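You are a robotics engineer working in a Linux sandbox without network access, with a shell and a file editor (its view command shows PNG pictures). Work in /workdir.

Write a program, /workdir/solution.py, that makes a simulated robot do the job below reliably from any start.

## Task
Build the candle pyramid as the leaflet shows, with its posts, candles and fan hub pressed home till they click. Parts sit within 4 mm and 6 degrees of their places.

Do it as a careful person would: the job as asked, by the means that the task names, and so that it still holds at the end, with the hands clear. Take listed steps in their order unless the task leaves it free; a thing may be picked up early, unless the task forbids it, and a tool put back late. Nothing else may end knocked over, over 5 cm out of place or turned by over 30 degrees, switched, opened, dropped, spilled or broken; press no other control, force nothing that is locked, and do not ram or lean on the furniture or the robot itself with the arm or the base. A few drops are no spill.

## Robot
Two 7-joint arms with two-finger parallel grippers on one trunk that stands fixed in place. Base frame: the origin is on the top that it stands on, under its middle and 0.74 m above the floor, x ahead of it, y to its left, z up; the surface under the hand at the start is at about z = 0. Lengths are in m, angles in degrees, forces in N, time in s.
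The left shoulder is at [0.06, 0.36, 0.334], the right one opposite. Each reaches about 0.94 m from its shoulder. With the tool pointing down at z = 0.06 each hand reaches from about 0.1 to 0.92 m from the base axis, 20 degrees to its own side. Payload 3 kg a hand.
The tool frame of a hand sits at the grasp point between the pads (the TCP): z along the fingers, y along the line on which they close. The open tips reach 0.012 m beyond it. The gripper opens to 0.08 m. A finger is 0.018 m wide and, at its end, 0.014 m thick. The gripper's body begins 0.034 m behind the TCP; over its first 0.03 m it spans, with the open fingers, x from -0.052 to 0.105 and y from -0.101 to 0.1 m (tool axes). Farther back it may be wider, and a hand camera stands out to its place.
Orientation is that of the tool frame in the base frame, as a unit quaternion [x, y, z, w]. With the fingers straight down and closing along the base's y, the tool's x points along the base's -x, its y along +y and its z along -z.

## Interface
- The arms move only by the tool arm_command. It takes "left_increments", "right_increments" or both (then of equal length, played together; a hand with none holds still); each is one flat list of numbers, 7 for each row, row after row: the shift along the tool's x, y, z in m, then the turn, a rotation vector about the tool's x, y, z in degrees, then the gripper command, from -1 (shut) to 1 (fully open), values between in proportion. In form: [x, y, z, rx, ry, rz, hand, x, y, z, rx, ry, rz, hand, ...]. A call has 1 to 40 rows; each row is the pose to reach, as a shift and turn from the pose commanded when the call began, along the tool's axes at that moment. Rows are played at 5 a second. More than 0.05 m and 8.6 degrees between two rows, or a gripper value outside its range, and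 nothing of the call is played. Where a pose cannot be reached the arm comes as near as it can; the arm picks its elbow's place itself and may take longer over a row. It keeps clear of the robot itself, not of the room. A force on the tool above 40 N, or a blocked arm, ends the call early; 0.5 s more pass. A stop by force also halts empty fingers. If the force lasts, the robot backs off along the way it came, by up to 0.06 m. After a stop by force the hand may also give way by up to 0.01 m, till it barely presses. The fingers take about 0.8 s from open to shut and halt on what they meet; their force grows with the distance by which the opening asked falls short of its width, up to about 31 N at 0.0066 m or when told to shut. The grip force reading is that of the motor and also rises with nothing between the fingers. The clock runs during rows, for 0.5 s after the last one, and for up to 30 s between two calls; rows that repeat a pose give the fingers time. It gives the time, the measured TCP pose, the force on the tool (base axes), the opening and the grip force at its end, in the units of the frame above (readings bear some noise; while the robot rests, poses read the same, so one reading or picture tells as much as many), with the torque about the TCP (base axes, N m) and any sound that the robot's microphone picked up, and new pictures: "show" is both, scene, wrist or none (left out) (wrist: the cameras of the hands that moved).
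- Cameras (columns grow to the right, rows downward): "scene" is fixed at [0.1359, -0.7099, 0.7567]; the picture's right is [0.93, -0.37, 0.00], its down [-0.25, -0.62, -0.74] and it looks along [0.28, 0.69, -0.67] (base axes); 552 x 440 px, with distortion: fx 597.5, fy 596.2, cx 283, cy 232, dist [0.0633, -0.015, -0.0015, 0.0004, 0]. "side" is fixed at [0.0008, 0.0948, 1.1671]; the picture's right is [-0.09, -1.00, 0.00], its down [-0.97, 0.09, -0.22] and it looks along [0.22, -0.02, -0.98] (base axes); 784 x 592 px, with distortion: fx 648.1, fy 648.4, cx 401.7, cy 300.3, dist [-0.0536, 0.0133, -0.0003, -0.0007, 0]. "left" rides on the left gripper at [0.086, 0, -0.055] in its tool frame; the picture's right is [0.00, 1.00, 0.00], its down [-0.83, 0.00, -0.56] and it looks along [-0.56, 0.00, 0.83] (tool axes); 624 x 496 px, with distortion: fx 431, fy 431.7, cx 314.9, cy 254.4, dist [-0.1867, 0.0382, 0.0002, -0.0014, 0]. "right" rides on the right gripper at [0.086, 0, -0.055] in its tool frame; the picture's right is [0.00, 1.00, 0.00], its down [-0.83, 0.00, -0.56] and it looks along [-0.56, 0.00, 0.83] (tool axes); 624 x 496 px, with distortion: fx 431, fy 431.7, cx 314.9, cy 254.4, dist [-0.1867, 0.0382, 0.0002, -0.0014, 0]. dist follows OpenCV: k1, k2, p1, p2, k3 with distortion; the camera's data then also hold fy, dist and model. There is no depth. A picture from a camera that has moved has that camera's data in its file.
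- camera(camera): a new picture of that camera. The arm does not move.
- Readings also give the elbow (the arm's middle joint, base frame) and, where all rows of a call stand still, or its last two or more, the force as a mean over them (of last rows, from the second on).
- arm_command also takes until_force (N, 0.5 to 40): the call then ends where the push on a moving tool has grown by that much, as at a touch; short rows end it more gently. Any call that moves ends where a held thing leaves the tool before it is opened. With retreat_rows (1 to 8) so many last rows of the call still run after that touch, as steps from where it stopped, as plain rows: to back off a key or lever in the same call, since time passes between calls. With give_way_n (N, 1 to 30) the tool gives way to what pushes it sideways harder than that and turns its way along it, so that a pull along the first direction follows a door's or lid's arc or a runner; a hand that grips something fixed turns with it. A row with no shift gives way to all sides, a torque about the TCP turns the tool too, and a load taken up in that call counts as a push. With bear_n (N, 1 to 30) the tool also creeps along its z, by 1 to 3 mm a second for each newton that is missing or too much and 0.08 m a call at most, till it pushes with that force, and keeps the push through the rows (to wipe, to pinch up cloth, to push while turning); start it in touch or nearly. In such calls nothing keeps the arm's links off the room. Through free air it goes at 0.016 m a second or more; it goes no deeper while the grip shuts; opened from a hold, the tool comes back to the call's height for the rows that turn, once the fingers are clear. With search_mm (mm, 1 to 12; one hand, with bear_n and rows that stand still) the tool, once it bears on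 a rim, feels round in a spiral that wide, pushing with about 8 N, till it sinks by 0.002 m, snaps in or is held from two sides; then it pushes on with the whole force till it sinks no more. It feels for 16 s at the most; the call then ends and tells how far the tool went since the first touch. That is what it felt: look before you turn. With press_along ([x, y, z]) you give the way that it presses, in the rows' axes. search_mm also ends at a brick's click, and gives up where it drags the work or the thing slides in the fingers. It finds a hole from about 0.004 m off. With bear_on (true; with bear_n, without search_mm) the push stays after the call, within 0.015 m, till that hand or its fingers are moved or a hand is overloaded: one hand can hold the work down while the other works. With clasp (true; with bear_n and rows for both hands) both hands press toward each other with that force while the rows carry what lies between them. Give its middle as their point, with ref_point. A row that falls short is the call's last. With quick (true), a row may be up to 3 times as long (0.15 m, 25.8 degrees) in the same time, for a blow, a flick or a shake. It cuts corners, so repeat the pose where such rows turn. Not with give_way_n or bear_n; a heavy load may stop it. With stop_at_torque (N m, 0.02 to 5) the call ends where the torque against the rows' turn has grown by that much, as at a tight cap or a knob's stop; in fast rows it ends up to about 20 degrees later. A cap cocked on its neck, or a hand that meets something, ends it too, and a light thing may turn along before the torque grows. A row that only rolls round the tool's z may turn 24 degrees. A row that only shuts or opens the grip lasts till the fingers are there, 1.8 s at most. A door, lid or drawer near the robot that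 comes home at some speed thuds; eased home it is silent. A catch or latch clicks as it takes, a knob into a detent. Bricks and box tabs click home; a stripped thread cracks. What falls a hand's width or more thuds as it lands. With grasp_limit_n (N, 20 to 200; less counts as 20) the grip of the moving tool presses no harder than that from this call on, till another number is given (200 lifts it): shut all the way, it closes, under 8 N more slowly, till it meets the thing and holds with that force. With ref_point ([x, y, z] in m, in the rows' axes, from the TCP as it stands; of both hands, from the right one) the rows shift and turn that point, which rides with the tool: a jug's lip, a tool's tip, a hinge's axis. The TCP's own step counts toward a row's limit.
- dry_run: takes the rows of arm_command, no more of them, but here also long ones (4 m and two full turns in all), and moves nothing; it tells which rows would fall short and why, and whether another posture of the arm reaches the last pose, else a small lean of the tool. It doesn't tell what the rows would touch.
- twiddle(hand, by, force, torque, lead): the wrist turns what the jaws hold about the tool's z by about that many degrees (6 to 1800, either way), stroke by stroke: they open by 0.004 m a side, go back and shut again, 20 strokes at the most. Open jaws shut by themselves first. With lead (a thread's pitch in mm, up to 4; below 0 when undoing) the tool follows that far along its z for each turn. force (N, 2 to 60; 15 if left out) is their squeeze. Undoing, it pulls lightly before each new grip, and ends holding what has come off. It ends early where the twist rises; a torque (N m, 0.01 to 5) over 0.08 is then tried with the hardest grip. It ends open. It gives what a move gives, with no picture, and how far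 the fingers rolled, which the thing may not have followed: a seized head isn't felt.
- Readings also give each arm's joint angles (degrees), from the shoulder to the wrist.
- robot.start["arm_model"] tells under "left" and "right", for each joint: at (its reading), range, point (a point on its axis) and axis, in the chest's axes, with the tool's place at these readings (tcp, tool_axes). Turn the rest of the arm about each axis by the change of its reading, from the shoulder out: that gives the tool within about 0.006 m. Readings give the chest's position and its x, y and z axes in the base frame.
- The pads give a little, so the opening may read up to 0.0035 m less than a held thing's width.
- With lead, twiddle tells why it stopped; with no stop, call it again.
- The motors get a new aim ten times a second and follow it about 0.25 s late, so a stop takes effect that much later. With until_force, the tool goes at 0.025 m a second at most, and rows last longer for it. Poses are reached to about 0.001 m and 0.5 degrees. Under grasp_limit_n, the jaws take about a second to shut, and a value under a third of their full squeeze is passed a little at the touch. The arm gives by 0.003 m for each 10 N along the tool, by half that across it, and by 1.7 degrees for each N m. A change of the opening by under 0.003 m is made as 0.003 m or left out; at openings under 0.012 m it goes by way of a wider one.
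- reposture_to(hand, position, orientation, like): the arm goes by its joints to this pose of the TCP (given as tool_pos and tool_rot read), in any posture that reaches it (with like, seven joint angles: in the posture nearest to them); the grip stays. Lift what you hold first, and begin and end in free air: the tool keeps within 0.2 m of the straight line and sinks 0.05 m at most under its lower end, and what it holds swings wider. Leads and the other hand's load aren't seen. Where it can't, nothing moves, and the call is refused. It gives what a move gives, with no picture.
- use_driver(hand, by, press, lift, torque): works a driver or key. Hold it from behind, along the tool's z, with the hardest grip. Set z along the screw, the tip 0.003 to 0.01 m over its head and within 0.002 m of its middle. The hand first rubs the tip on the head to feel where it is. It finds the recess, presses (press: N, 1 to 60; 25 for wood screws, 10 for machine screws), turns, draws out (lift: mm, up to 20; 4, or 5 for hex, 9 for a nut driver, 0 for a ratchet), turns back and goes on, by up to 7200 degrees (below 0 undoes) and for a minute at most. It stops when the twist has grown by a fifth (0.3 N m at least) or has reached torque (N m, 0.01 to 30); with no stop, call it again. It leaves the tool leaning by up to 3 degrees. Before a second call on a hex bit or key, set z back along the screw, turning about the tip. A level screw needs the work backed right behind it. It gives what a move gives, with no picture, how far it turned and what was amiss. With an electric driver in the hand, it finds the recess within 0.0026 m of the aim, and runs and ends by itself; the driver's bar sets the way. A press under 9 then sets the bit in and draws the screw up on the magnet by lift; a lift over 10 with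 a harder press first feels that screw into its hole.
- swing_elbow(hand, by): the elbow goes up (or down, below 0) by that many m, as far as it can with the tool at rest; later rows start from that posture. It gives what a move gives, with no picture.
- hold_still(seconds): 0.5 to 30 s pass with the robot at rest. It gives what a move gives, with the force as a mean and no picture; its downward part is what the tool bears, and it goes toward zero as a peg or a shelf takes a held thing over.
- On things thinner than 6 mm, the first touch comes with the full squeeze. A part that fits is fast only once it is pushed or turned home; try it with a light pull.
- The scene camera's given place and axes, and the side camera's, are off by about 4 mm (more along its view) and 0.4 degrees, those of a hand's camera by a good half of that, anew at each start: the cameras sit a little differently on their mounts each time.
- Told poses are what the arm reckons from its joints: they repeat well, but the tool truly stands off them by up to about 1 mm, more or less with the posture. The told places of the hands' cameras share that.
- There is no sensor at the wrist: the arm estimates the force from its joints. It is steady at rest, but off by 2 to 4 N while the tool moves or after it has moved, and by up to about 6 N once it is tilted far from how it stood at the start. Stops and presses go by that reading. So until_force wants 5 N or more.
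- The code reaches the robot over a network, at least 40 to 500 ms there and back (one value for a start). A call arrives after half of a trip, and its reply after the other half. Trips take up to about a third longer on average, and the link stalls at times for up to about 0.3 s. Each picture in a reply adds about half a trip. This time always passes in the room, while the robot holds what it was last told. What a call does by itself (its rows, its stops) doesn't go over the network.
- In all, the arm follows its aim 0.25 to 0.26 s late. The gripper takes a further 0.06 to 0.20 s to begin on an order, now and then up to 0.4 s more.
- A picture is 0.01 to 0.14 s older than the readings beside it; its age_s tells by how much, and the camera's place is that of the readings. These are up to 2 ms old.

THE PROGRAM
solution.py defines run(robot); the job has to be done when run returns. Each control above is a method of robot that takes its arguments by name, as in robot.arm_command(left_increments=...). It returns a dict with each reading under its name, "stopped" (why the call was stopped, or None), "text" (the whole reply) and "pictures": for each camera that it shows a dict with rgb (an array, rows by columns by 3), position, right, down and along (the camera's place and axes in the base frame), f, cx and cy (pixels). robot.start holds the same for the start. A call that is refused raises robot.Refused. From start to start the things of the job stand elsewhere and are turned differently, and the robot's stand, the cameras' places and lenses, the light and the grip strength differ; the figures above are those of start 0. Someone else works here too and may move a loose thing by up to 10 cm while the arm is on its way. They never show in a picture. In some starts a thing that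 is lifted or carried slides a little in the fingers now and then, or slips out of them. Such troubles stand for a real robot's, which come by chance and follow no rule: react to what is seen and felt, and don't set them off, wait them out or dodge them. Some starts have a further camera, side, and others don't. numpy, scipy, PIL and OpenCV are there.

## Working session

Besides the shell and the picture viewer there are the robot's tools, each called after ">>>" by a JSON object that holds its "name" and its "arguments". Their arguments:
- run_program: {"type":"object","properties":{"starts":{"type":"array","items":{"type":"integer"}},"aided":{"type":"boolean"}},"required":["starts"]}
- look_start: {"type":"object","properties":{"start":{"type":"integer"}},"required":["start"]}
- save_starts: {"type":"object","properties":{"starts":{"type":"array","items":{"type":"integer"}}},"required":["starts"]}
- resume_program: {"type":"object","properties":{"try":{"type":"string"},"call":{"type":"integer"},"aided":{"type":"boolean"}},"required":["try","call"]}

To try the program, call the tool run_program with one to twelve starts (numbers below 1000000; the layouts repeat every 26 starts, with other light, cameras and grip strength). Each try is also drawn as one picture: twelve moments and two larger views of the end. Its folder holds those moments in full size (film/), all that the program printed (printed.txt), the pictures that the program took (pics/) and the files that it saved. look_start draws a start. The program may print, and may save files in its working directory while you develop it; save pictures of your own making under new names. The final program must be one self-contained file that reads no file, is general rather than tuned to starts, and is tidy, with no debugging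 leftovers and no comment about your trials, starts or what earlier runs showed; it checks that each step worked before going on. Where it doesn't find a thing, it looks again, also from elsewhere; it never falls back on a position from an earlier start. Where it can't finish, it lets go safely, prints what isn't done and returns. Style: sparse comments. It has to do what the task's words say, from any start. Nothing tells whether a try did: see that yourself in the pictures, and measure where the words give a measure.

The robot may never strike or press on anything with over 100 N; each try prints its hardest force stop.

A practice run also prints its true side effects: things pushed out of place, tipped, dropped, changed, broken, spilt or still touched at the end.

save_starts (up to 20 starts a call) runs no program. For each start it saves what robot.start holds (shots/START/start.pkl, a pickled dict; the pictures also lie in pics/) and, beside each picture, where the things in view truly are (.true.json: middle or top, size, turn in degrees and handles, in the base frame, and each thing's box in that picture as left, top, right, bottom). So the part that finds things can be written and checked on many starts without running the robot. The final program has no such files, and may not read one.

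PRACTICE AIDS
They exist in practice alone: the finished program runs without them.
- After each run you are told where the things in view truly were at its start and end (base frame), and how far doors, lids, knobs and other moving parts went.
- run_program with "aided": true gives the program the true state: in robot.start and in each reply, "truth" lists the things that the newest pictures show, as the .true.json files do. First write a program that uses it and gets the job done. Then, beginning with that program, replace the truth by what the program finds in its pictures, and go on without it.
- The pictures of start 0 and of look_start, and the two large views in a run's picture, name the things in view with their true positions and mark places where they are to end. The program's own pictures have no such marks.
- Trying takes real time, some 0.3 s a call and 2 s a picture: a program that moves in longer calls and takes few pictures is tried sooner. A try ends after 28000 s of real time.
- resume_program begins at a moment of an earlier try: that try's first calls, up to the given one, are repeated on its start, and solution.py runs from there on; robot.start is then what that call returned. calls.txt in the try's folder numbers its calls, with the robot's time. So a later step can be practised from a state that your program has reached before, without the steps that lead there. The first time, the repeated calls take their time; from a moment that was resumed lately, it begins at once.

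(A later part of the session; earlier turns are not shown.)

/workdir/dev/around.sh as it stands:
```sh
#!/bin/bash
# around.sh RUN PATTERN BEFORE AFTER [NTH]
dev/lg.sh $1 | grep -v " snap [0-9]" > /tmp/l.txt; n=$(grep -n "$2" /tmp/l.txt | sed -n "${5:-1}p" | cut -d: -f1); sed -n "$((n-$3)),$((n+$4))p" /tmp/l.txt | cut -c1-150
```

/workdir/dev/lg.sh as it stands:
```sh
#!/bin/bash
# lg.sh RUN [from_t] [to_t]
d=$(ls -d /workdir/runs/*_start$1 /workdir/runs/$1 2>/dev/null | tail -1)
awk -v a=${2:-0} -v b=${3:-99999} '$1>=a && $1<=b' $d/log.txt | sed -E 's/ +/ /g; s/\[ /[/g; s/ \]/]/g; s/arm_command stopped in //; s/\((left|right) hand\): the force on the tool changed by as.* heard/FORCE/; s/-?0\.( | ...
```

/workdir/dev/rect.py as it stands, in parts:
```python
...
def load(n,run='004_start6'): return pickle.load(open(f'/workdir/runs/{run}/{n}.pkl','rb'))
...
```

```bash
cd /workdir; dev/lg.sh 022_start114 100 | grep -v " snap [0-9]" | cut -c1-165 | head -120
```

```text
 101.2 c50 calibrate q0.81 [79. 73. 80 80 83. 80 85. 82.] [349. 6.8 -0.1] [31.5 0 0] lens [0.82, -1.91, -1.99, -0.05, -0.09, -0.27]
 101.2 c50 survey missing [] []
 111.8 c54 f0 inspect vane [20, 21] q0.61 d [0.5 -1.1 -0.3 -3. 0.2 0.3] -> [348.5 -196.4 11.5] [34.1 10.8 -30]
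 111.8 c54 take TAKE vane right cost 0.9 grasp [7.2 -2.3 16.6] [0 0 -160.5] open 28 to None
 118.6 c57 f1 still_there vane [22] q0.69 d [0 0.2 -1. 0.2 -0.1 -0.2] -> [348.6 -196.8 10.5] [34. 10.6 -29.8]
 126.2 c62 f2 hold vane [23] q0.59 d [0.7 0.3 -1.3 0.3 -2.6 -0.4] -> pad [0.1 -0.2 4.] pitch 2.6 roll -0.2 w 11.5
 126.2 c62 put PUT vane cost 0.4 [323. -507. 15.4] [-60 10.8 -18.]
 131.4 c64 f3 hold vane [24] q0.58 d [-0.1 0 0.3 0.2 0.2 0.1] -> pad [0 -0.1 3.7] pitch 2.4 roll -0.5 w 11.5
 154.2 c75 f4 inspect vane [25, 26] q0.67 d [-0.4 0.7 -0.2 2.9 0.4 0.2] -> [136.2 -20.5 11.4] [75.8 10.9 -30]
 154.2 c75 take TAKE vane left cost 6.8 grasp [7.5 -5.1 15.] [-17.2 26.8 -150.3] open 41 to None
 166.5 c80 f5 still_there vane [27] q0.58 d [-0.7 0.7 -0.9 0.1 -0.1 0.1] -> [135.9 -21.3 10.4] [76. 10.8 -29.9]
 174.8 c85 f6 hold vane [28] q0.60 d [2.5 0.1 1.7 -0.2 -2.8 -0.1] -> pad [1.2 -0.1 0.6] pitch 17.8 roll 0.2 w 11.2
 174.8 c85 put PUT vane cost 1.0 [512.6 507.6 15.4] [-90 10.8 -18.]
 185.8 c90 f7 hold vane [29] q0.53 d [0 0 0 0.1 0 0] -> pad [1.2 0 0.6] pitch 17.8 roll 0.1 w 11.2
 211.3 c101 f8 inspect vane [30, 31] q0.72 d [0.4 0.2 -0.5 1.6 -0.8 -0.3] -> [249.2 -227.5 11.1] [-61.1 -6.1 -16.7]
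 211.3 c101 take TAKE vane right cost 4.0 grasp [7.2 -2. 16.7] [180 0 163.3] open 27 to None
 227.7 c105 f9 still_there vane [32] q0.60 d [0.9 0.2 -0.4 -0.8 0 0.2] -> [249.8 -228.3 10.8] [-61. -6. -17.5]
 235.2 c110 f10 hold vane [33] q0.55 d [1.4 0.5 1.6 2.1 -0.5 0.3] -> pad [-1.3 0 1.3] pitch -0.5 roll 2.1 w 11.4
 235.2 c110 put PUT vane cost 0.4 [265.5 -691.5 15.4] [-30 10.8 -18.]
 235.2 c111 REFUSED reposture_to it found no way there; nothing moved [-9.1 -7.5 12.5 147.5 54.1 28.9 -16.7]
 247.0 c116 f11 hold vane [34] q0.56 d [0.6 -0.1 -0.5 -0.3 -2.5 -0.1] -> pad [-1.3 0 1.6] pitch -3.0 roll 1.8 w 11.4
 264.5 c126 f12 inspect turntable [35, 36] q0.69 d [-0.3 0 -0.3 -0.1 0 0.7] -> [427.9 245.1 0.8] [98.8 -2. 27.1]
 264.5 c126 take TAKE turntable left cost 0.2 grasp [0 0 186.] [55.5 0 180] open 18 to base
 268.4 c129 f13 still_there turntable [37] q0.71 d [-0.2 -0.2 -0.5 0.1 -0.1 0] -> [427.9 244.9 0.3] [98.7 -2.1 27.2]
 280.3 c134 f14 hold turntable [38] q0.68 d [-10.9 -16.4 -0.1 -5. 3.3 0.5] -> pad [-0.4 -0.1 4.1] pitch -6.1 roll 0.1 w 5.8
 280.3 c134 put PUT turntable cost 0.4 [349. 6.8 3.9] [-88.5 0 0]
 280.3 c135 ! reposture_to stopped (left hand): the held thing left the tool; the commanded pose heard thud F [0.3, 2.7, -1.9] z 0.3253
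 288.8 c136 SETBACK the left arm was held up on its way to [0.3 0 0.4]
 288.8 c136 put PUT turntable cost 0.5 [349. 6.8 3.9] [-58.5 0 0]
 292.6 c138 SETBACK the turntable slipped out of the fingers
 293.7 c139 find_again FIND turntable [348.9 6.8 235.4] [-58.5 0.1 -0.1]
 299.6 c144 f15 inspect turntable [40, 41] q0.04 REJECTED d [-1. -13.8 -2.5 -4.3 -2. 1.2] -> [336.6 0.5 232.9] [-57.3 -1.8 -4.4]
 326.3 c156 f16 inspect turntable [44, 45] q0.48 d [0.3 0.2 -0.4 0.1 0.1 11.] -> [529.6 59.6 50.4] [40.7 71.1 140.1]
 332.1 c160 f17 inspect turntable [46, 47] q0.46 d [2.6 0 0.1 0.1 -1.5 -0.7] -> [530.2 60.1 48.] [39.3 72.8 138.9]
 332.1 c160 take TAKE turntable left cost 7.9 grasp [-8.2 1.7 183.] [-11.5 90 0] open 18 to base
 346.4 c166 f18 still_there turntable [48] q0.38 REJECTED d [0 0.9 0.7 0.4 0 0.1] -> [531. 59.2 48.] [39. 72.7 139.]
 346.4 c166 SETBACK the turntable is not where it was
 346.4 c166 find_again FIND turntable [530.2 60.1 48.] [39.3 72.8 138.9]
 360.9 c173 f19 inspect turntable [49, 50] q0.48 d [-2.6 0 0.1 -0.1 1.6 1.] -> [529.6 59.5 50.5] [40.1 70.9 139.6]
 367.7 c177 f20 inspect turntable [51, 52] q0.45 d [2.5 -0.2 -0.2 0.2 -1.3 -1.] -> [530.1 60.2 48.1] [39.9 72.6 139.6]
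 367.7 c177 take TAKE turntable right cost 8.2 grasp [-8.2 1.7 183.] [168.5 -90 0] open 18 to base
 373.6 c180 f21 still_there turntable [53] q0.50 d [-0.2 -1. 0.3 -0.9 0 -0.1] -> [529. 60.1 48.1] [40.1 72.6 138.9]
 381.2 c185 f22 hold turntable [54] q0.60 d [29.4 -7.6 4.9 -1.9 -10.5 0.1] -> pad [1.8 2.3 5.] pitch -79.4 roll -0.2 w 4.6
 381.2 c185 put PUT turntable cost 0.8 [349. 6.8 3.9] [-178.5 0 0]
 388.4 c188 f23 hold turntable [55] q0.50 d [5.5 -3.2 1.5 -1.3 -0.1 1.7] -> pad [4. 0.4 9.4] pitch -79.0 roll 1.0 w 5.0
 388.4 c188 SETBACK the turntable slid in the fingers
 390.4 c189 put PUT turntable cost 3.1 [349. 6.8 3.9] [-178.5 0 0]
 392.0 c191 f24 hold turntable [56] q0.64 d [0.7 -0.1 0.3 0 -0.2 0] -> pad [4.3 0.4 9.2] pitch -78.7 roll 1.0 w 5.0
 392.0 c191 f25 check_seat base [56] q0.00 REJECTED d [0 0 0.1 0 0 0] -> [349. 6.8 0] [31.5 0 0]
 392.0 c191 SETBACK the base is not where it was
 394.2 c192 find_again FIND base [349. 6.8 -0.1] [31.5 0 0]
 409.7 c201 f26 inspect base [57, 58] q0.03 REJECTED d [-8.8 4. 0 4. -2.6 122.] -> [339.4 5.6 0] [153.5 -3.9 -0.3]
 430.3 c216 f27 inspect base [61, 62] q0.84 d [-0.1 -0.4 0.2 -0.1 -0.2 120] -> [295.5 -18.4 0.5] [151.9 0 -0.3]
 430.3 c216 put PUT turntable cost 5.6 [346.3 260 4.3] [90.1 -0.2 0.1]
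 445.6 c222 f28 hold turntable [63] q0.60 d [0 0.2 0 0 0 0] -> pad [4.2 0.3 9.1] pitch -78.7 roll 0.9 w 5.0
 445.6 c222 f29 check_seat rack [63] q0.00 REJECTED d [0 0 -0.3 0.1 -0.2 0] -> [266.3 259.9 0] [-89.9 0 0]
 445.6 c222 SETBACK the rack is not where it was
 448.5 c223 find_again FIND rack [266.3 259.9 0.3] [-89.9 0.2 -0.1]
 462.8 c230 f30 inspect rack [64, 65] q0.57 d [0.1 0.1 0.5 -0.1 -0.1 0.1] -> [266.5 259.7 0.8] [-89.8 0.2 -0.1]
 462.8 c230 put PUT turntable cost 6.2 [346.5 260 4.7] [90.2 -0.2 0.1]
 474.2 c234 f31 hold turntable [66] q0.32 d [6.7 -1.2 0.5 -0.5 -2.8 -0.1] -> pad [4. 0.4 6.6] pitch -75.8 roll 0.8 w 5.0
 474.2 c234 f32 check_seat rack [66] q0.00 REJECTED d [0 0 -0.8 0.1 -0.2 0] -> [266.5 259.7 0] [-89.8 0 0]
 474.2 c234 SETBACK the rack is not where it was
 476.1 c235 find_again FIND rack [266.5 259.7 0.8] [-89.8 0.2 -0.1]
 489.5 c242 f33 inspect rack [67, 68] q0.58 d [-0.1 0 -0.1 0 0 0] -> [266.4 259.8 0.7] [-89.8 0.2 -0.1]
 489.5 c242 put PUT turntable cost 0.4 [428.6 -279.1 38.2] [-45.7 70.8 41.8]
 499.4 c246 f34 hold turntable [69] q0.47 REJECTED d [16.7 -0.4 -1.2 -0.1 -4.7 0.6] -> pad [4. 0.4 6.6] pitch -75.8 roll 0.8 w 5.0
 508.9 c250 SETBACK the turntable was laid down, since it could not be fitted as it was held
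 508.9 c250 find_again FIND turntable [429.3 -279.5 38.] [-45.2 71.2 42.5]
 514.0 c254 f35 inspect turntable [70, 71] q0.07 REJECTED d [10.2 15.4 0 2. -4.1 -1.] -> [446.6 -280.8 31.6] [-54.9 68.6 35.4]
 526.9 c263 f36 inspect turntable [74, 75] q0.43 d [1. -2.4 0 -1.8 -1.1 1.3] -> [490.1 -305.7 47.6] [-6.9 35.1 105.8]
 534.8 c267 f37 inspect hub [76, 77] q0.71 d [-0.2 -0.1 0.2 0.2 0 -0.5] -> [157.3 -224.8 -0.2] [3.3 0 0.2]
 534.8 c267 take TAKE hub left cost 4.0 grasp [0 0.8 31.4] [-90 -15. 180] open 26 to None
 547.4 c273 f38 still_there hub [78] q0.74 d [0 -0.8 -0.5 -0.1 0 0.3] -> [157.4 -225.6 -0.7] [3.6 0 0.1]
 551.8 c275 SETBACK the hub was not reached, as the hand met something
 564.6 c282 f39 inspect turntable [79, 80] q0.44 d [0 0.4 -0.1 0.2 0.1 0.1] -> [490.3 -305.8 48.] [-6.9 35. 106.]
 564.6 c282 take TAKE turntable right cost 7.8 grasp [-4.9 6.7 183.] [126.1 -90 0] open 18 to base
 571.7 c286 f40 still_there turntable [81] q0.51 d [0.3 0.1 0.5 -0.1 -0.3 -0.1] -> [490.5 -306.3 47.9] [-7.2 35.2 105.8]
 575.1 c288 ! row 1 (right hand): the held thing left the tool; the comma heard None F [0.9, -0.8, -0.5] z 0.0158
 579.1 c291 f41 hold turntable [82] q0.59 d [-4.3 3.2 -0.2 -0.5 0.7 0] -> pad [-0.2 -1.2 3.3] pitch -90.0 roll 0.9 w 5.0
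 579.1 c291 put PUT turntable cost 1.1 [295.5 -18.4 4.5] [-148.1 0.2 -0.1]
 586.0 c293 f42 hold turntable [83] q0.59 d [22.8 -27.7 5.1 -6.8 -6.4 -0.7] -> pad [2.5 0 9.7] pitch -80.8 roll -0.2 w 5.0
 586.0 c293 SETBACK the turntable slid in the fingers
 587.7 c294 put PUT turntable cost 0.4 [425.3 -391.4 1.3] [-58.4 -6.2 -7.]
 592.4 c297 f43 hold turntable [84] q0.56 d [-0.2 0 0.1 0 0 0] -> pad [2.5 0.1 9.4] pitch -80.7 roll -0.2 w 5.0
 594.1 c299 ! row 16 FORCE None F [-0.7, 0.6, -1.7] z 0.1823
 602.0 c301 SETBACK the turntable was laid down, since it could not be fitted as it was held
 605.4 c302 END cpu 114 []
```

View /workdir/runs/022_start114/film.png

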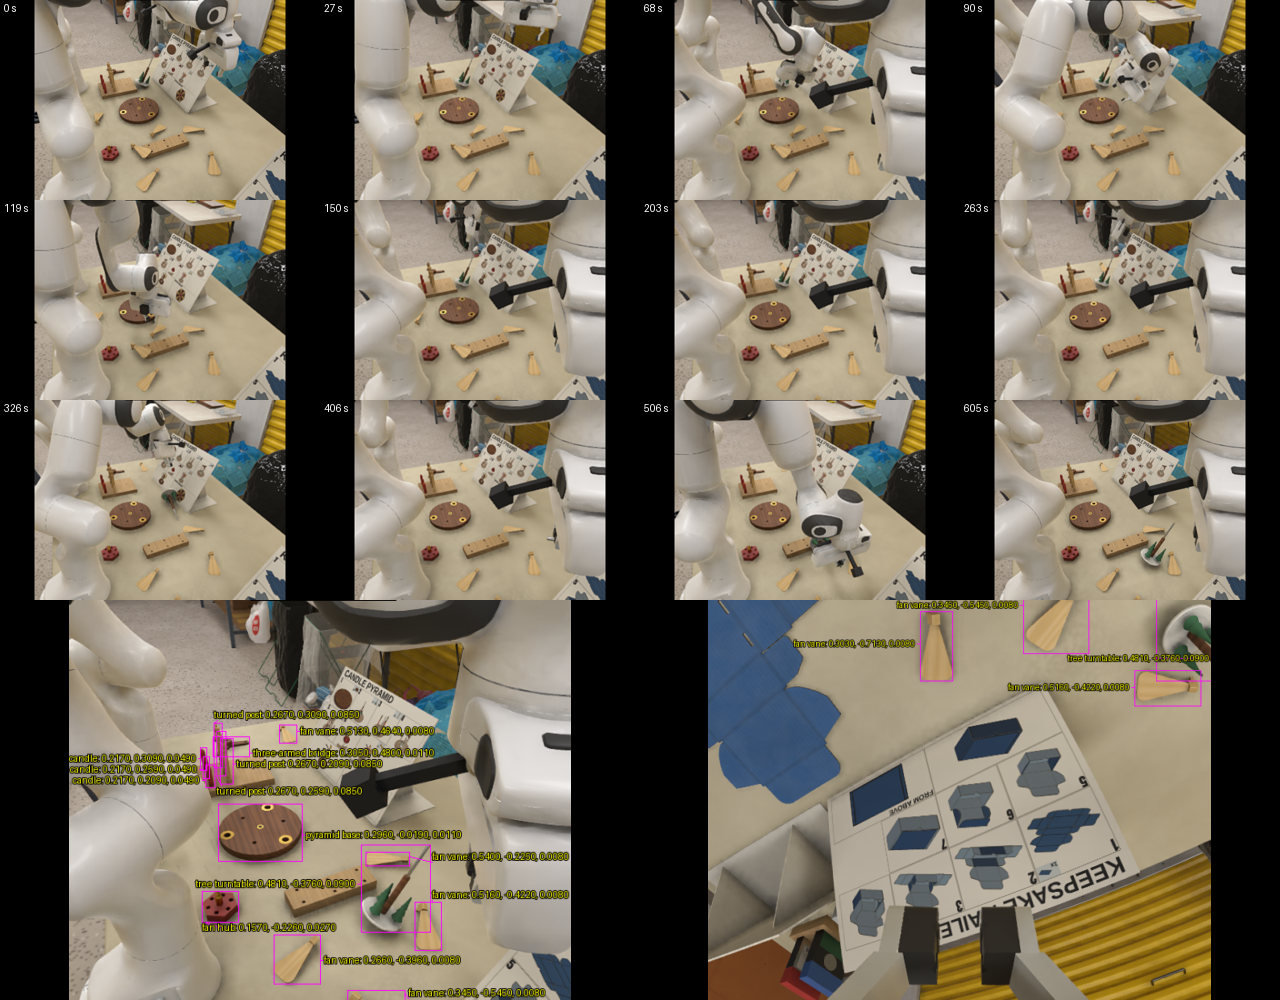

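```bash
cd /workdir && dev/around.sh 022_start104 "turntable slipped" 5 8; echo; dev/around.sh 022_start104 "vane slipped" 5 8; echo; dev/around.sh 022_start104 "not reached" 4 24; echo; dev/around.sh 022_start127 "held up" 3 14
```

```text
 157.6 c69 f3 hold vane [24] q0.74 d [0 0 -0.1 0.2 0.1 0.2] -> pad [1.3 0.1 1.7] pitch -27.4 roll -1.8 w 11.9
 179.9 c78 f4 inspect turntable [25, 26] q0.69 d [-0.8 0.3 -0.3 -0.1 0.3 0.2] -> [129.8 89.5 0.6] [58.9 0.3 0.1]
 179.9 c78 take TAKE turntable right cost 2.1 grasp [-0.4 -0.7 185.9] [-120 15. -180] open 18 to base
 193.3 c83 f5 still_there turntable [27] q0.65 d [0.6 -0.3 -1.1 0.1 -0.6 0.3] -> [130.3 89.8 -0.5] [59.2 -0.3 0.3]
 200.0 c87 ! row 5 (right hand): the held thing left the tool; the comma heard None F [-0.4, 0.2, -2.4] z 0.2317
 201.4 c88 SETBACK the turntable slipped out of the fingers
 201.4 c88 find_again FIND turntable [129.1 88. 44.9] [59. -0.1 0.3]
 216.1 c96 f6 inspect turntable [29, 30] q0.14 REJECTED d [-4. 2.9 0.5 0.5 3.3 -2.3] -> [124.6 86.1 45.5] [56.8 3.2 0.8]
 228.2 c104 f7 inspect turntable [33, 34] q0.70 d [0.2 -0.1 0.1 0 0 -0.1] -> [128.9 90.4 0.6] [58.8 0.3 0.1]
 238.3 c108 f8 inspect turntable [35, 36] q0.69 d [0 0 -0.2 0 0 0] -> [129. 90.4 0.3] [58.9 0.2 0.1]
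 238.3 c108 take TAKE turntable left cost 2.3 grasp [-0.8 -1.3 185.6] [60 -30 180] open 18 to base
 243.8 c111 f9 still_there turntable [37] q0.69 d [0.3 0.1 -0.6 0 -0.3 0.2] -> [129.1 90.7 -0.3] [59.1 0 0.1]
 256.1 c116 f10 hold turntable [38] q0.65 d [0.5 0.5 -0.8 0 -0.1 0.2] -> pad [-0.1 -0.1 3.9] pitch -29.9 roll 0.1 w 5.9
 256.1 c116 put PUT turntable cost 0.1 [378.1 102.2 3.4] [91.8 0 0]

 779.8 c326 f94 check_fitted hub [88] q0.80 d [-0.3 -0.3 0.1 0.1 -0.1 -0.4] -> [377.5 103.5 189.9] [61.3 -0.1 0]
 799.8 c332 f95 inspect vane [89, 90] q0.65 d [-0.5 0 -1.1 0.5 0.3 0.3] -> [508.3 -58.5 11.] [-22.7 10.7 -29.3]
 799.8 c332 take TAKE vane left cost 0.5 grasp [7.2 -2.3 16.6] [0 0 -161.] open 28 to hub
 812.7 c338 f96 still_there vane [91] q0.71 d [-1.2 1.5 -0.1 -0.1 -0.3 -0.2] -> [507.6 -56.8 10.3] [-22.7 10.3 -29.4]
 818.8 c342 ! row 5 (left hand): the held thing left the tool; the comman heard None F [-0.5, -0.7, -0.5] z 0.0657
 820.1 c343 SETBACK the vane slipped out of the fingers
 820.1 c343 find_again FIND vane [508.7 -53.5 50.4] [-22.7 10.2 -10.6]
 834.7 c351 f97 inspect vane [93, 94] q0.23 REJECTED d [10 1.9 -1.4 -1.8 -1. -5.4] -> [518.1 -55.6 46.9] [-27.9 8.1 -13.2]
 844.5 c359 f98 inspect vane [97, 98] q0.69 d [-0.2 0.7 -0.4 2.6 0.3 0.3] -> [510.4 -53.3 10] [-28. 10.3 -30.3]
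 857.7 c363 f99 inspect vane [99, 100] q0.64 d [0.9 0.4 -1. 2.9 0.1 0.1] -> [384.2 -41. 10.6] [-128.7 10.8 -29.1]
 857.7 c363 take TAKE vane left cost 0.9 grasp [7.2 -2.3 16.6] [180 0 161.1] open 28 to hub
 871.4 c370 f100 still_there vane [101] q0.62 d [-0.1 -0.7 -1.1 -0.1 -0.3 -0.2] -> [383.5 -40.1 9.9] [-128.7 10.4 -29.2]
 878.7 c375 f101 hold vane [102] q0.61 d [0.7 -0.2 -3.7 -1.7 -1. -0.4] -> pad [-0.4 0.2 6.6] pitch -1.0 roll -1.7 w 11.2
 878.7 c375 put PUT vane cost 1.6 [366.4 83.3 207.8] [-118.7 0.1 0]

1117.6 c492 take TAKE vane left cost 3.1 grasp [7.2 -3.5 16.1] [0 0 -150.1] open 24 to hub
1130.5 c499 f160 still_there vane [136] q0.66 d [0.1 1.7 0.4 0 -0.3 -0.2] -> [436.7 -235.6 10.4] [14.8 10.5 -29.9]
1130.5 c500 ! row 13 FORCE None F [-0.8, 0.0, 0.4] z 0.0396
1130.5 c500 TEXT , [0.0, 0.0, 1.0]] stops so far: 1, the hardest at 40 N stopped in row 13 (left hand): the force on the tool changed by as much as wa
1135.3 c501 SETBACK the vane was not reached, as the hand met something
1135.3 c501 find_again FIND vane [436.7 -235.6 10.4] [14.8 10.5 -29.9]
1146.5 c509 f161 inspect vane [137, 138] q0.63 d [-0.1 -1.8 0.2 0 0.4 0.2] -> [437.2 -236.9 11.5] [14.7 10.9 -29.9]
1151.0 c513 f162 inspect vane [139, 140] q0.70 d [-0.1 0.2 -0.5 -0.4 -0.1 0.2] -> [437. -237.1 11.] [14.9 10.9 -30.3]
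1151.0 c513 take TAKE vane left cost 4.0 grasp [6.4 -2.3 16.5] [-5.2 -14.1 -159.7] open 22 to hub
1163.2 c520 f163 still_there vane [141] q0.72 d [0.5 1.4 0.3 0.1 -0.1 -0.3] -> [437.1 -235.6 10.4] [14.7 10.7 -30.2]
1163.2 c521 ! row 13 FORCE None F [0.3, 0.8, 0.6] z 0.0425
1167.8 c522 SETBACK the vane was not reached, as the hand met something
1167.8 c522 find_again FIND vane [437.1 -235.6 10.4] [14.7 10.7 -30.2]
1180.9 c530 f164 inspect vane [142, 143] q0.63 d [-0.4 -1.5 -0.1 0.2 0.2 0] -> [437.2 -237. 11.2] [14.6 10.9 -30]
1186.2 c534 f165 inspect vane [144, 145] q0.69 d [-0.1 0.3 -0.3 -0.3 -0.1 0.1] -> [437. -237. 10.9] [14.8 10.8 -30.2]
1186.2 c534 take TAKE vane left cost 7.4 grasp [5. -2.6 17.3] [-11. -28.1 -157.6] open 22 to hub
1200.1 c541 f166 still_there vane [146] q0.74 d [0.8 1.1 0.5 0.3 -0.1 -0.2] -> [437.4 -235.6 10.6] [14.7 10.7 -30]
1200.1 c542 ! row 13 FORCE None F [0.9, 0.3, -0.3] z 0.0393
1204.7 c543 SETBACK the vane was not reached, as the hand met something
1204.7 c543 find_again FIND vane [437.4 -235.6 10.6] [14.7 10.7 -30]
1218.0 c551 f167 inspect vane [147, 148] q0.64 d [-0.5 -1.4 -0.4 0 0.1 0.1] -> [437.3 -237.1 11.] [14.7 10.8 -30]
1222.2 c555 f168 inspect vane [149, 150] q0.63 d [-0.3 -0.1 0.4 -0.1 0.2 0.1] -> [437.1 -237. 11.4] [14.6 11. -30]
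1222.2 c555 take TAKE vane right cost 3.4 grasp [7.2 -3.5 16.1] [180 0 150] open 24 to hub
1226.3 c558 f169 still_there vane [151] q0.65 d [0.7 0.8 -0.8 0.1 -0.6 -0.1] -> [437.5 -236.6 10.1] [14.8 10.4 -29.9]
1233.5 c563 f170 hold vane [152] q0.59 d [0.6 -0.4 -1.2 -1.4 -0.5 0] -> pad [-0.4 0 4.1] pitch -0.5 roll -1.4 w 11.9
1233.5 c563 put PUT vane cost 0.7 [355.9 101.7 207.2] [-179.5 -0.1 -0.1]
1240.1 c566 f171 hold vane [153] q0.47 d [0.1 0.1 -0.1 0.4 -0.4 0] -> pad [-0.4 0 4.1] pitch -0.9 roll -0.9 w 11.5
1240.1 c566 f172 <genexpr> hub [153] q0.45 d [-0.4 0 0 -0.2 0 0.5] -> [378.7 101.5 189.2] [61. 0 0]
1240.1 c566 f173 check_seat hub [153] q0.74 d [0.1 0.2 0.1 0.1 -0.1 -0.5] -> [378.5 101.7 189.3] [60.5 -0.1 0]

1182.4 c509 REFUSED reposture_to it found no way there; nothing moved [-18.3 -3.1 -15. 167.6 -153.6 -16.5 -110.3]
1182.4 c510 REFUSED reposture_to it found no way there; nothing moved [-30.1 -5.1 -2.7 167.7 -154.2 -18.3 -109.]
1184.2 c512 REFUSED reposture_to it found no way there; nothing moved [-18.3 -3.1 -15. 167.6 -153.6 -16.5 -110.3]
1186.8 c514 SETBACK the right arm was held up on its way to [0.2 -0.4 0.1]
1200.7 c520 f170 inspect vane [130, 131] q0.65 d [0.2 0 0 0.6 -0.1 -0.1] -> [236. -408.2 11.3] [51.6 -5.6 -24.]
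1200.7 c520 take TAKE vane right cost 5.5 grasp [7.2 -2.8 16.4] [0 0 -156.] open 29 to hub
1216.6 c526 REFUSED reposture_to it found no way there; nothing moved [-2.5 0.7 -31.8 167.5 -152.4 -12.9 -113.]
1216.6 c527 REFUSED reposture_to it found no way there; nothing moved [-23.3 -4. -9.4 167.3 -155.8 -17.5 -107.6]
1216.6 c528 REFUSED reposture_to it found no way there; nothing moved [-33.6 -6.3 1.8 167.1 -157.6 -19.9 -104.8]
1218.3 c530 REFUSED reposture_to it found no way there; nothing moved [-33.6 -6.3 1.8 167.1 -157.6 -19.9 -104.8]
1219.7 c532 REFUSED reposture_to it found no way there; nothing moved [-23.3 -4. -9.4 167.3 -155.8 -17.5 -107.6]
1219.7 c533 REFUSED reposture_to it found no way there; nothing moved [-33.1 -5.2 0.4 167.2 -155.7 -19. -107.5]
1221.3 c535 REFUSED reposture_to it found no way there; nothing moved [-23.3 -4. -9.4 167.3 -155.8 -17.5 -107.6]
1222.8 c537 REFUSED reposture_to it found no way there; nothing moved [-2.5 0.7 -31.8 167.5 -152.4 -12.9 -113.]
1222.8 c538 REFUSED reposture_to it found no way there; nothing moved [-22.7 -2.9 -10.9 167.4 -154. -16.6 -110.3]
1222.8 c539 REFUSED reposture_to it found no way there; nothing moved [-32.8 -4.7 -0.4 167.3 -154.8 -18.5 -109.]
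1224.6 c541 REFUSED reposture_to it found no way there; nothing moved [-22.7 -2.9 -10.9 167.4 -154. -16.6 -110.3]
1227.1 c543 SETBACK the right arm was held up on its way to [0.2 -0.4 0.1]
```

```bash
cd /workdir && dev/around.sh 022_start120 "vane slid" 7 42; dev/lg.sh 022_start114 547 552
```

```text
 928.4 c335 f108 check_fitted vane [89] q0.59 d [0.1 0.1 -0.3 0.2 1.7 0.3] -> [385.3 1.9 207.2] [-4.2 1.9 0.5]
 950.5 c339 f109 inspect vane [90, 91] q0.64 d [0.2 -0.6 1.1 -1.2 0.7 0.4] -> [543.4 -295.3 11.5] [91.3 10.8 -29.5]
 950.5 c339 take TAKE vane right cost 1.2 grasp [7.2 -2.3 16.6] [180 0 160.8] open 28 to hub
 956.0 c342 f110 still_there vane [92] q0.58 d [0.5 0.2 -0.8 -0.1 -0.4 -0.1] -> [543.6 -294.9 10.6] [91.3 10.4 -29.6]
 965.3 c347 f111 hold vane [93] q0.25 REJECTED d [11.1 0.3 7.4 0.5 -30.6 -0.6] -> pad [0 0 3.] pitch 0.0 roll -0.0 w 13.3
 965.3 c347 put PUT vane cost 0.1 [448.6 -423.2 17.2] [-58.7 10.4 -10.4]
 971.3 c349 f112 hold vane [94] q0.54 d [-1. -2.2 -1.1 -10.3 -1.9 -0.6] -> pad [1.4 0.2 4.1] pitch -1.9 roll -10.3 w 13.3
 971.3 c349 SETBACK the vane slid in the fingers
 974.2 c350 put PUT vane cost 0.6 [349.2 -15.3 207.6] [-124.5 0.1 -0.3]
 983.1 c353 f113 hold vane [95] q0.51 d [0.1 0.2 -0.2 0.5 0.3 0.4] -> pad [1.2 0.3 4.3] pitch -1.5 roll -9.8 w 13.3
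 983.1 c353 f114 <genexpr> hub [95] q0.57 d [-0.3 0 0.2 -0.2 0 -0.1] -> [362.4 3.7 189.8] [175.4 -0.2 -0.5]
 983.1 c353 f115 check_seat hub [95] q0.76 d [0 0 0 0.3 -0.1 0.2] -> [362.4 3.7 189.8] [175.5 -0.3 -0.2]
 989.6 c356 f116 hold vane [96] q0.53 d [0.5 0.1 -0.3 0.3 -1.5 -0.4] -> pad [1.2 0.2 4.5] pitch -3.1 roll -9.4 w 12.9
 989.6 c356 f117 <genexpr> hub [96] q0.45 d [0 -0.2 0 -0.2 0 0] -> [362.5 3.8 189.8] [175.5 -0.3 -0.4]
 989.6 c356 f118 check_seat hub [96] q0.72 d [0 0 0 0.1 0 0.1] -> [362.5 3.8 189.8] [175.6 -0.3 -0.3]
 989.6 c357 ! row 6 FORCE None F [-2.0, 0.3, 1.4] z 0.2374
 993.7 c357 off [-0.1 0 11.4 0.1 0.2 0] F [-2. 0.3 1.4] w 11.6
 996.0 c360 f119 hold vane [97] q0.26 REJECTED d [5.7 2.8 -12.8 1.1 -21.5 -3.6] -> pad [1.2 0.2 4.5] pitch -3.1 roll -9.4 w 11.6
 996.0 c360 SETBACK the vane slid in the fingers
 999.9 c361 put PUT vane cost 0.2 [428.6 -456.7 12.5] [-4.4 0.1 -0.4]
1007.9 c364 f120 hold vane [98] q0.24 REJECTED d [5.2 2.7 -12.4 1.4 -20.4 -3.5] -> pad [1.2 0.2 4.5] pitch -3.1 roll -9.4 w 11.6
1019.7 c368 SETBACK the vane was laid down, since it could not be fitted as it was held
1019.7 c368 find_again FIND vane [429.1 -456.3 11.9] [-4.4 -0.3 -0.5]
1026.1 c372 f121 inspect vane [99, 100] q0.45 d [-0.5 -3.3 -3.3 -15.6 4.4 3.8] -> [428.4 -459.6 8.7] [-1.3 4.6 -15.9]
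1044.4 c376 f122 inspect vane [101, 102] q0.66 d [0 -0.5 0.8 0.9 0.1 0.2] -> [369.3 -359.1 11.9] [134.3 11. -29.5]
1044.4 c376 take TAKE vane right cost 2.5 grasp [7.2 -2.3 16.6] [0 0 -160.8] open 28 to hub
1054.3 c380 f123 still_there vane [103] q0.71 d [-0.1 0.6 -1.1 0 -0.3 -0.3] -> [369.6 -359.3 10.7] [134.2 10.6 -29.5]
1063.6 c385 f124 hold vane [104] q0.70 d [0.7 0.3 -2.5 0.7 -0.8 -1.8] -> pad [0.5 0.1 5.4] pitch 0.8 roll -0.7 w 11.2
1063.6 c385 put PUT vane cost 0.7 [339.6 5.5 207.9] [175.6 -0.3 -0.3]
1063.6 c386 REFUSED reposture_to it found no way there; nothing moved [9.5 -4.5 10.7 146.5 -69.2 29.1 -66.5]
1078.3 c391 f125 hold vane [105] q0.63 d [0 -0.1 -0.1 -0.1 0 0.3] -> pad [0.4 0.1 5.5] pitch 0.8 roll -0.6 w 11.2
1078.3 c391 f126 <genexpr> hub [105] q0.56 d [-0.9 -0.3 -0.8 -0.2 -0.2 -0.4] -> [363.4 4.1 189.] [175.2 -0.5 -0.5]
1078.3 c391 f127 check_seat hub [105] q0.82 d [0.3 0.2 0.5 0.5 0.5 0.3] -> [363.1 3.9 189.5] [175.5 0 0]
1084.1 c394 f128 hold vane [106] q0.62 d [0 0 0.5 0.2 0.3 0] -> pad [0.5 0.1 5.1] pitch 0.5 roll -0.8 w 11.2
1084.1 c394 f129 <genexpr> hub [106] q0.56 d [0.6 -0.2 0.1 -0.4 -0.4 0.7] -> [362.5 4.2 189.6] [176.2 -0.4 -0.4]
1084.1 c394 f130 check_seat hub [106] q0.68 d [0.1 0 0.3 0.2 0.3 -0.5] -> [362.4 4.2 189.9] [175.7 -0.1 -0.3]
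1088.8 c395 off [-0.8 -0.9 1.4 0.1 0.3 0.1] F [-0.1 0.8 5.3] w 11.2
1093.4 c398 f131 <genexpr> hub [107] q0.50 d [-0.5 0 -0.5 -0.1 0 -0.3] -> [362.9 4.2 189.4] [175.4 0 -0.4]
1093.4 c398 f132 check_seat hub [107] q0.71 d [0.3 0.1 0.4 0.2 -0.1 0] -> [362.6 4.1 189.8] [175.4 -0.2 -0.2]
1093.4 c398 f133 check_fitted vane [107] q0.68 d [0.2 -0.1 0.3 0.8 2.6 -0.1] -> [339.5 5.9 208.2] [175.4 2.5 0.6]
1107.6 c403 f134 inspect vane [108, 109] q0.50 d [-0.3 -1.1 0.6 -3.5 1.3 1.] -> [428.1 -460.5 9.6] [-0.8 6.1 -19.4]
1107.6 c403 take TAKE vane right cost 0.5 grasp [7.2 -1.5 16.8] [0 0 -167.4] open 27 to hub
1113.4 c406 f135 still_there vane [110] q0.57 d [0.1 0.1 0.1 0 0.6 -0.1] -> [428.2 -460.3 9.7] [-1.1 6.7 -19.4]
1122.2 c411 f136 hold vane [111] q0.68 d [0.2 -0.2 -1.9 -1.4 1.3 -0.9] -> pad [0.5 0 5.1] pitch -1.3 roll 1.4 w 11.6
1122.2 c411 put PUT vane cost 0.6 [349.6 -14.9 207.8] [-124.6 0.1 -0.2]
1130.4 c414 f137 hold vane [112] q0.57 d [0 0.1 0.2 0.4 0.1 -0.2] -> pad [0.5 0 4.9] pitch -1.4 roll 1.0 w 11.2
1130.4 c414 f138 <genexpr> hub [112] q0.42 d [-0.1 -0.6 -0.5 -0.3 0.5 -0.5] -> [362.7 4.6 189.3] [174.9 0.4 -0.5]
1130.4 c414 f139 check_seat hub [112] q0.68 d [0.1 0 0.2 0.5 -0.4 0.4] -> [362.6 4.6 189.5] [175.3 0 0]
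1136.2 c417 f140 hold vane [113] q0.60 d [0 0 0.1 0.2 0 0] -> pad [0.5 0.1 4.8] pitch -1.5 roll 0.8 w 11.2
1136.2 c417 f141 <genexpr> hub [113] q0.31 d [0.1 0.7 0.4 -0.3 -0.2 -0.4] -> [362.4 4. 189.9] [174.9 -0.2 -0.3]
 547.4 c273 snap 78 l res [-0.3 0.2 -0.3 0.1 -0.1 -0.3] q [35 35 40 126 -57 20 -146]
 547.4 c273 f38 still_there hub [78] q0.74 d [0 -0.8 -0.5 -0.1 0 0.3] -> [157.4 -225.6 -0.7] [3.6 0 0.1]
 551.8 c275 SETBACK the hub was not reached, as the hand met something
```

```bash
cd /workdir && dev/lg.sh 022_start120 1270 2300 | grep -E "REFUSED|SETBACK|TAKE|PUT|still_there|!" | sed 's/reposture_to it found no way there; nothing moved//' | cut -c1-130 | awk 'NR<=46'; sed -n '497,501p' runs/022_start104/calls.txt | cut -c1-300; python - <<'E'
import pickle,numpy as np
s=pickle.load(open('shots/0/start.pkl','rb')); print(s['arm_model']['left']['range'])
E
```

```text
1273.3 c474 take TAKE vane left cost 7.2 grasp [7.9 -4.3 15.5] [-4.5 19.9 -149.] open 36 to hub
1293.4 c480 REFUSED  [50.5 46.3 23.4 103.3 -44.8 11.4 16.]
1295.8 c482 REFUSED  [50.5 46.3 23.4 103.3 -44.8 11.4 16.]
1297.8 c484 REFUSED  [50.5 46.3 23.4 103.3 -44.8 11.4 16.]
1299.8 c486 REFUSED  [50.5 46.3 23.4 103.3 -44.8 11.4 16.]
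1304.5 c488 SETBACK the left arm was held up on its way to [0.2 -0.3 0.1]
1326.8 c495 take TAKE vane right cost 7.3 grasp [6.4 -3.4 16.] [-7.6 -13. -149.2] open 30 to hub
1343.8 c500 REFUSED  [42.2 5. -60.6 166.4 -149. -15.6 -153.]
1346.2 c502 REFUSED  [42.2 5. -60.6 166.4 -149. -15.6 -153.]
1348.4 c504 REFUSED  [42.2 5. -60.6 166.4 -149. -15.6 -153.]
1356.7 c507 SETBACK the right arm was held up on its way to [0.2 -0.4 0.1]
1379.9 c516 take TAKE vane right cost 5.0 grasp [6.4 -2.3 16.5] [175. 14.2 160.2] open 28 to hub
1405.9 c524 f153 still_there vane [128] q0.60 d [1.4 -0.9 -0.4 -0.1 -0.3 -0.1] -> [52.4 174.6 10.2] [-178.7 10.3 -29.6]
1411.9 c526 SETBACK the vane was not reached, as the hand met something
1456.0 c544 take TAKE vane left cost 7.5 grasp [7.5 -5.1 15.] [-17.1 26.8 -150.3] open 41 to hub
1476.5 c550 REFUSED  [48.2 47.1 26.1 103.4 -34.4 12.2 -9.]
1479.1 c552 REFUSED  [48.2 47.1 26.1 103.4 -34.4 12.2 -9.]
1481.1 c554 REFUSED  [48.2 47.1 26.1 103.4 -34.4 12.2 -9.]
1482.9 c556 REFUSED  [48.2 47.1 26.1 103.4 -34.4 12.2 -9.]
1488.0 c558 SETBACK the left arm was held up on its way to [0.2 -0.3 0.1]
1509.7 c565 take TAKE vane right cost 5.7 grasp [6.4 -2.3 16.5] [175. 14.2 160.2] open 28 to hub
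1534.0 c573 f157 still_there vane [135] q0.57 d [1.3 -0.8 -0.5 -0.1 -0.3 -0.1] -> [52.5 174.7 10.4] [-178.7 10.4 -29.5]
1540.0 c575 SETBACK the vane was not reached, as the hand met something
1585.2 c594 take TAKE vane left cost 7.9 grasp [7.9 -4.3 15.5] [-4.5 19.9 -149.2] open 36 to hub
1603.2 c600 REFUSED  [50.6 46.3 23.3 103.4 -44.8 11.3 16.]
1605.7 c602 REFUSED  [50.6 46.3 23.3 103.4 -44.8 11.3 16.]
1607.7 c604 REFUSED  [50.6 46.3 23.3 103.4 -44.8 11.3 16.]
1609.5 c606 REFUSED  [50.6 46.3 23.3 103.4 -44.8 11.3 16.]
1614.3 c608 SETBACK the left arm was held up on its way to [0.2 -0.3 0.1]
1631.8 c615 take TAKE vane right cost 5.8 grasp [6.4 -1.7 16.7] [-171.7 18.7 160.5] open 33 to hub
1649.4 c622 REFUSED  [27.5 39.9 57.2 132.2 -59.8 32.1 -67.]
1651.8 c624 REFUSED  [27.5 39.9 57.2 132.2 -59.8 32.1 -67.]
1654.0 c626 REFUSED  [27.5 39.9 57.2 132.2 -59.8 32.1 -67.]
1657.1 c629 f161 still_there vane [142] q0.60 d [1.4 -0.3 -0.9 -0.3 -0.4 -0.3] -> [52.6 174.5 10.2] [-178.8 10.3 -29.5]
1666.3 c634 put PUT vane cost 0.6 [375. 22.7 207.7] [55.4 -0.2 0.2]
1666.3 c635 REFUSED  [51.6 -5.9 4.2 125.9 2.2 39.8 -8.4]
1702.2 c651 take TAKE vane right cost 7.9 grasp [6.4 -3.5 15.9] [172.2 12.8 148.3] open 30 to hub
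1719.8 c655 REFUSED  [36. 4.5 -53.6 166.1 -151.2 -15.4 30]
1722.2 c657 REFUSED  [36. 4.5 -53.6 166.1 -151.2 -15.4 30]
1724.2 c659 REFUSED  [36. 4.5 -53.6 166.1 -151.2 -15.4 30]
1732.8 c662 SETBACK the right arm was held up on its way to [0.2 -0.4 0.1]
1741.1 c666 take TAKE vane right cost 7.9 grasp [6.4 -3.4 16.] [-7.6 -13. -149.2] open 30 to hub
1758.6 c671 REFUSED  [40.6 4.9 -59. 166.4 -149. -15.6 -153.]
1761.1 c673 REFUSED  [40.6 4.9 -59. 166.4 -149. -15.6 -153.]
1763.3 c675 REFUSED  [40.6 4.9 -59. 166.4 -149. -15.6 -153.]
1771.6 c678 SETBACK the right arm was held up on its way to [0.2 -0.4 0.1]
497 1130.5 s reposture_to
498 1130.6 s camera
499 1134.2 s arm_command
500 1135.3 s arm_command
501 1136.5 s reposture_to
[[-164.0, 164.0], [-99.0, 99.0], [-164.0, 164.0], [6.0, 174.0], [-164.0, 164.0], [-33.0, 179.0], [-209.0, 119.0]]
```

```bash
cd /workdir && dev/lg.sh 022_start104 1130 1131; cat dev/vf.py; python dev/vf.py 022_start104 160 163 166 169
```

```text
1130.5 c499 snap 136 l res [0.1 -0.4 -0.4 -0.1 0.1 0] q [44 49 13 83 0 53 -113]
1130.5 c499 f160 still_there vane [136] q0.66 d [0.1 1.7 0.4 0 -0.3 -0.2] -> [436.7 -235.6 10.4] [14.8 10.5 -29.9]
1130.5 c500 ! row 13 FORCE None F [-0.8, 0.0, 0.4] z 0.0396
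1130.5 c500 TEXT , [0.0, 0.0, 1.0]] stops so far: 1, the hardest at 40 N stopped in row 13 (left hand): the force on the tool changed by as much as was asked; the command
# vf.py RUN item...   item = fit index | sN (whole shot)
import sys; sys.path.insert(0,'/workdir/dev')
from viz import *
ims=[]; run=rundir(sys.argv[1]); S=400
for a in sys.argv[2:]:
    if a[0]=='r': run=rundir(a[1:]); continue
    if a[0]=='s':
        im=cv2.resize(shot_of(run,int(a[1:])).rgb[::-1,::-1,::-1],(S,S*496//624),interpolation=cv2.INTER_AREA); ims.append(label(cv2.copyMakeBorder(im,0,S-len(im),0,0,0),a)); continue
    f=fit_of(run,int(a))
    for s in f['shots'][-2:]: ims.append(label(overlay(s,[(f['shape'],f['out'])],S,pad=25,blockers=f['blockers']),f"f{a} s{s.n} q{f['q']:.2f}"))
sheet(ims,4 if len(ims)>6 or len(ims)==4 else 3)
```

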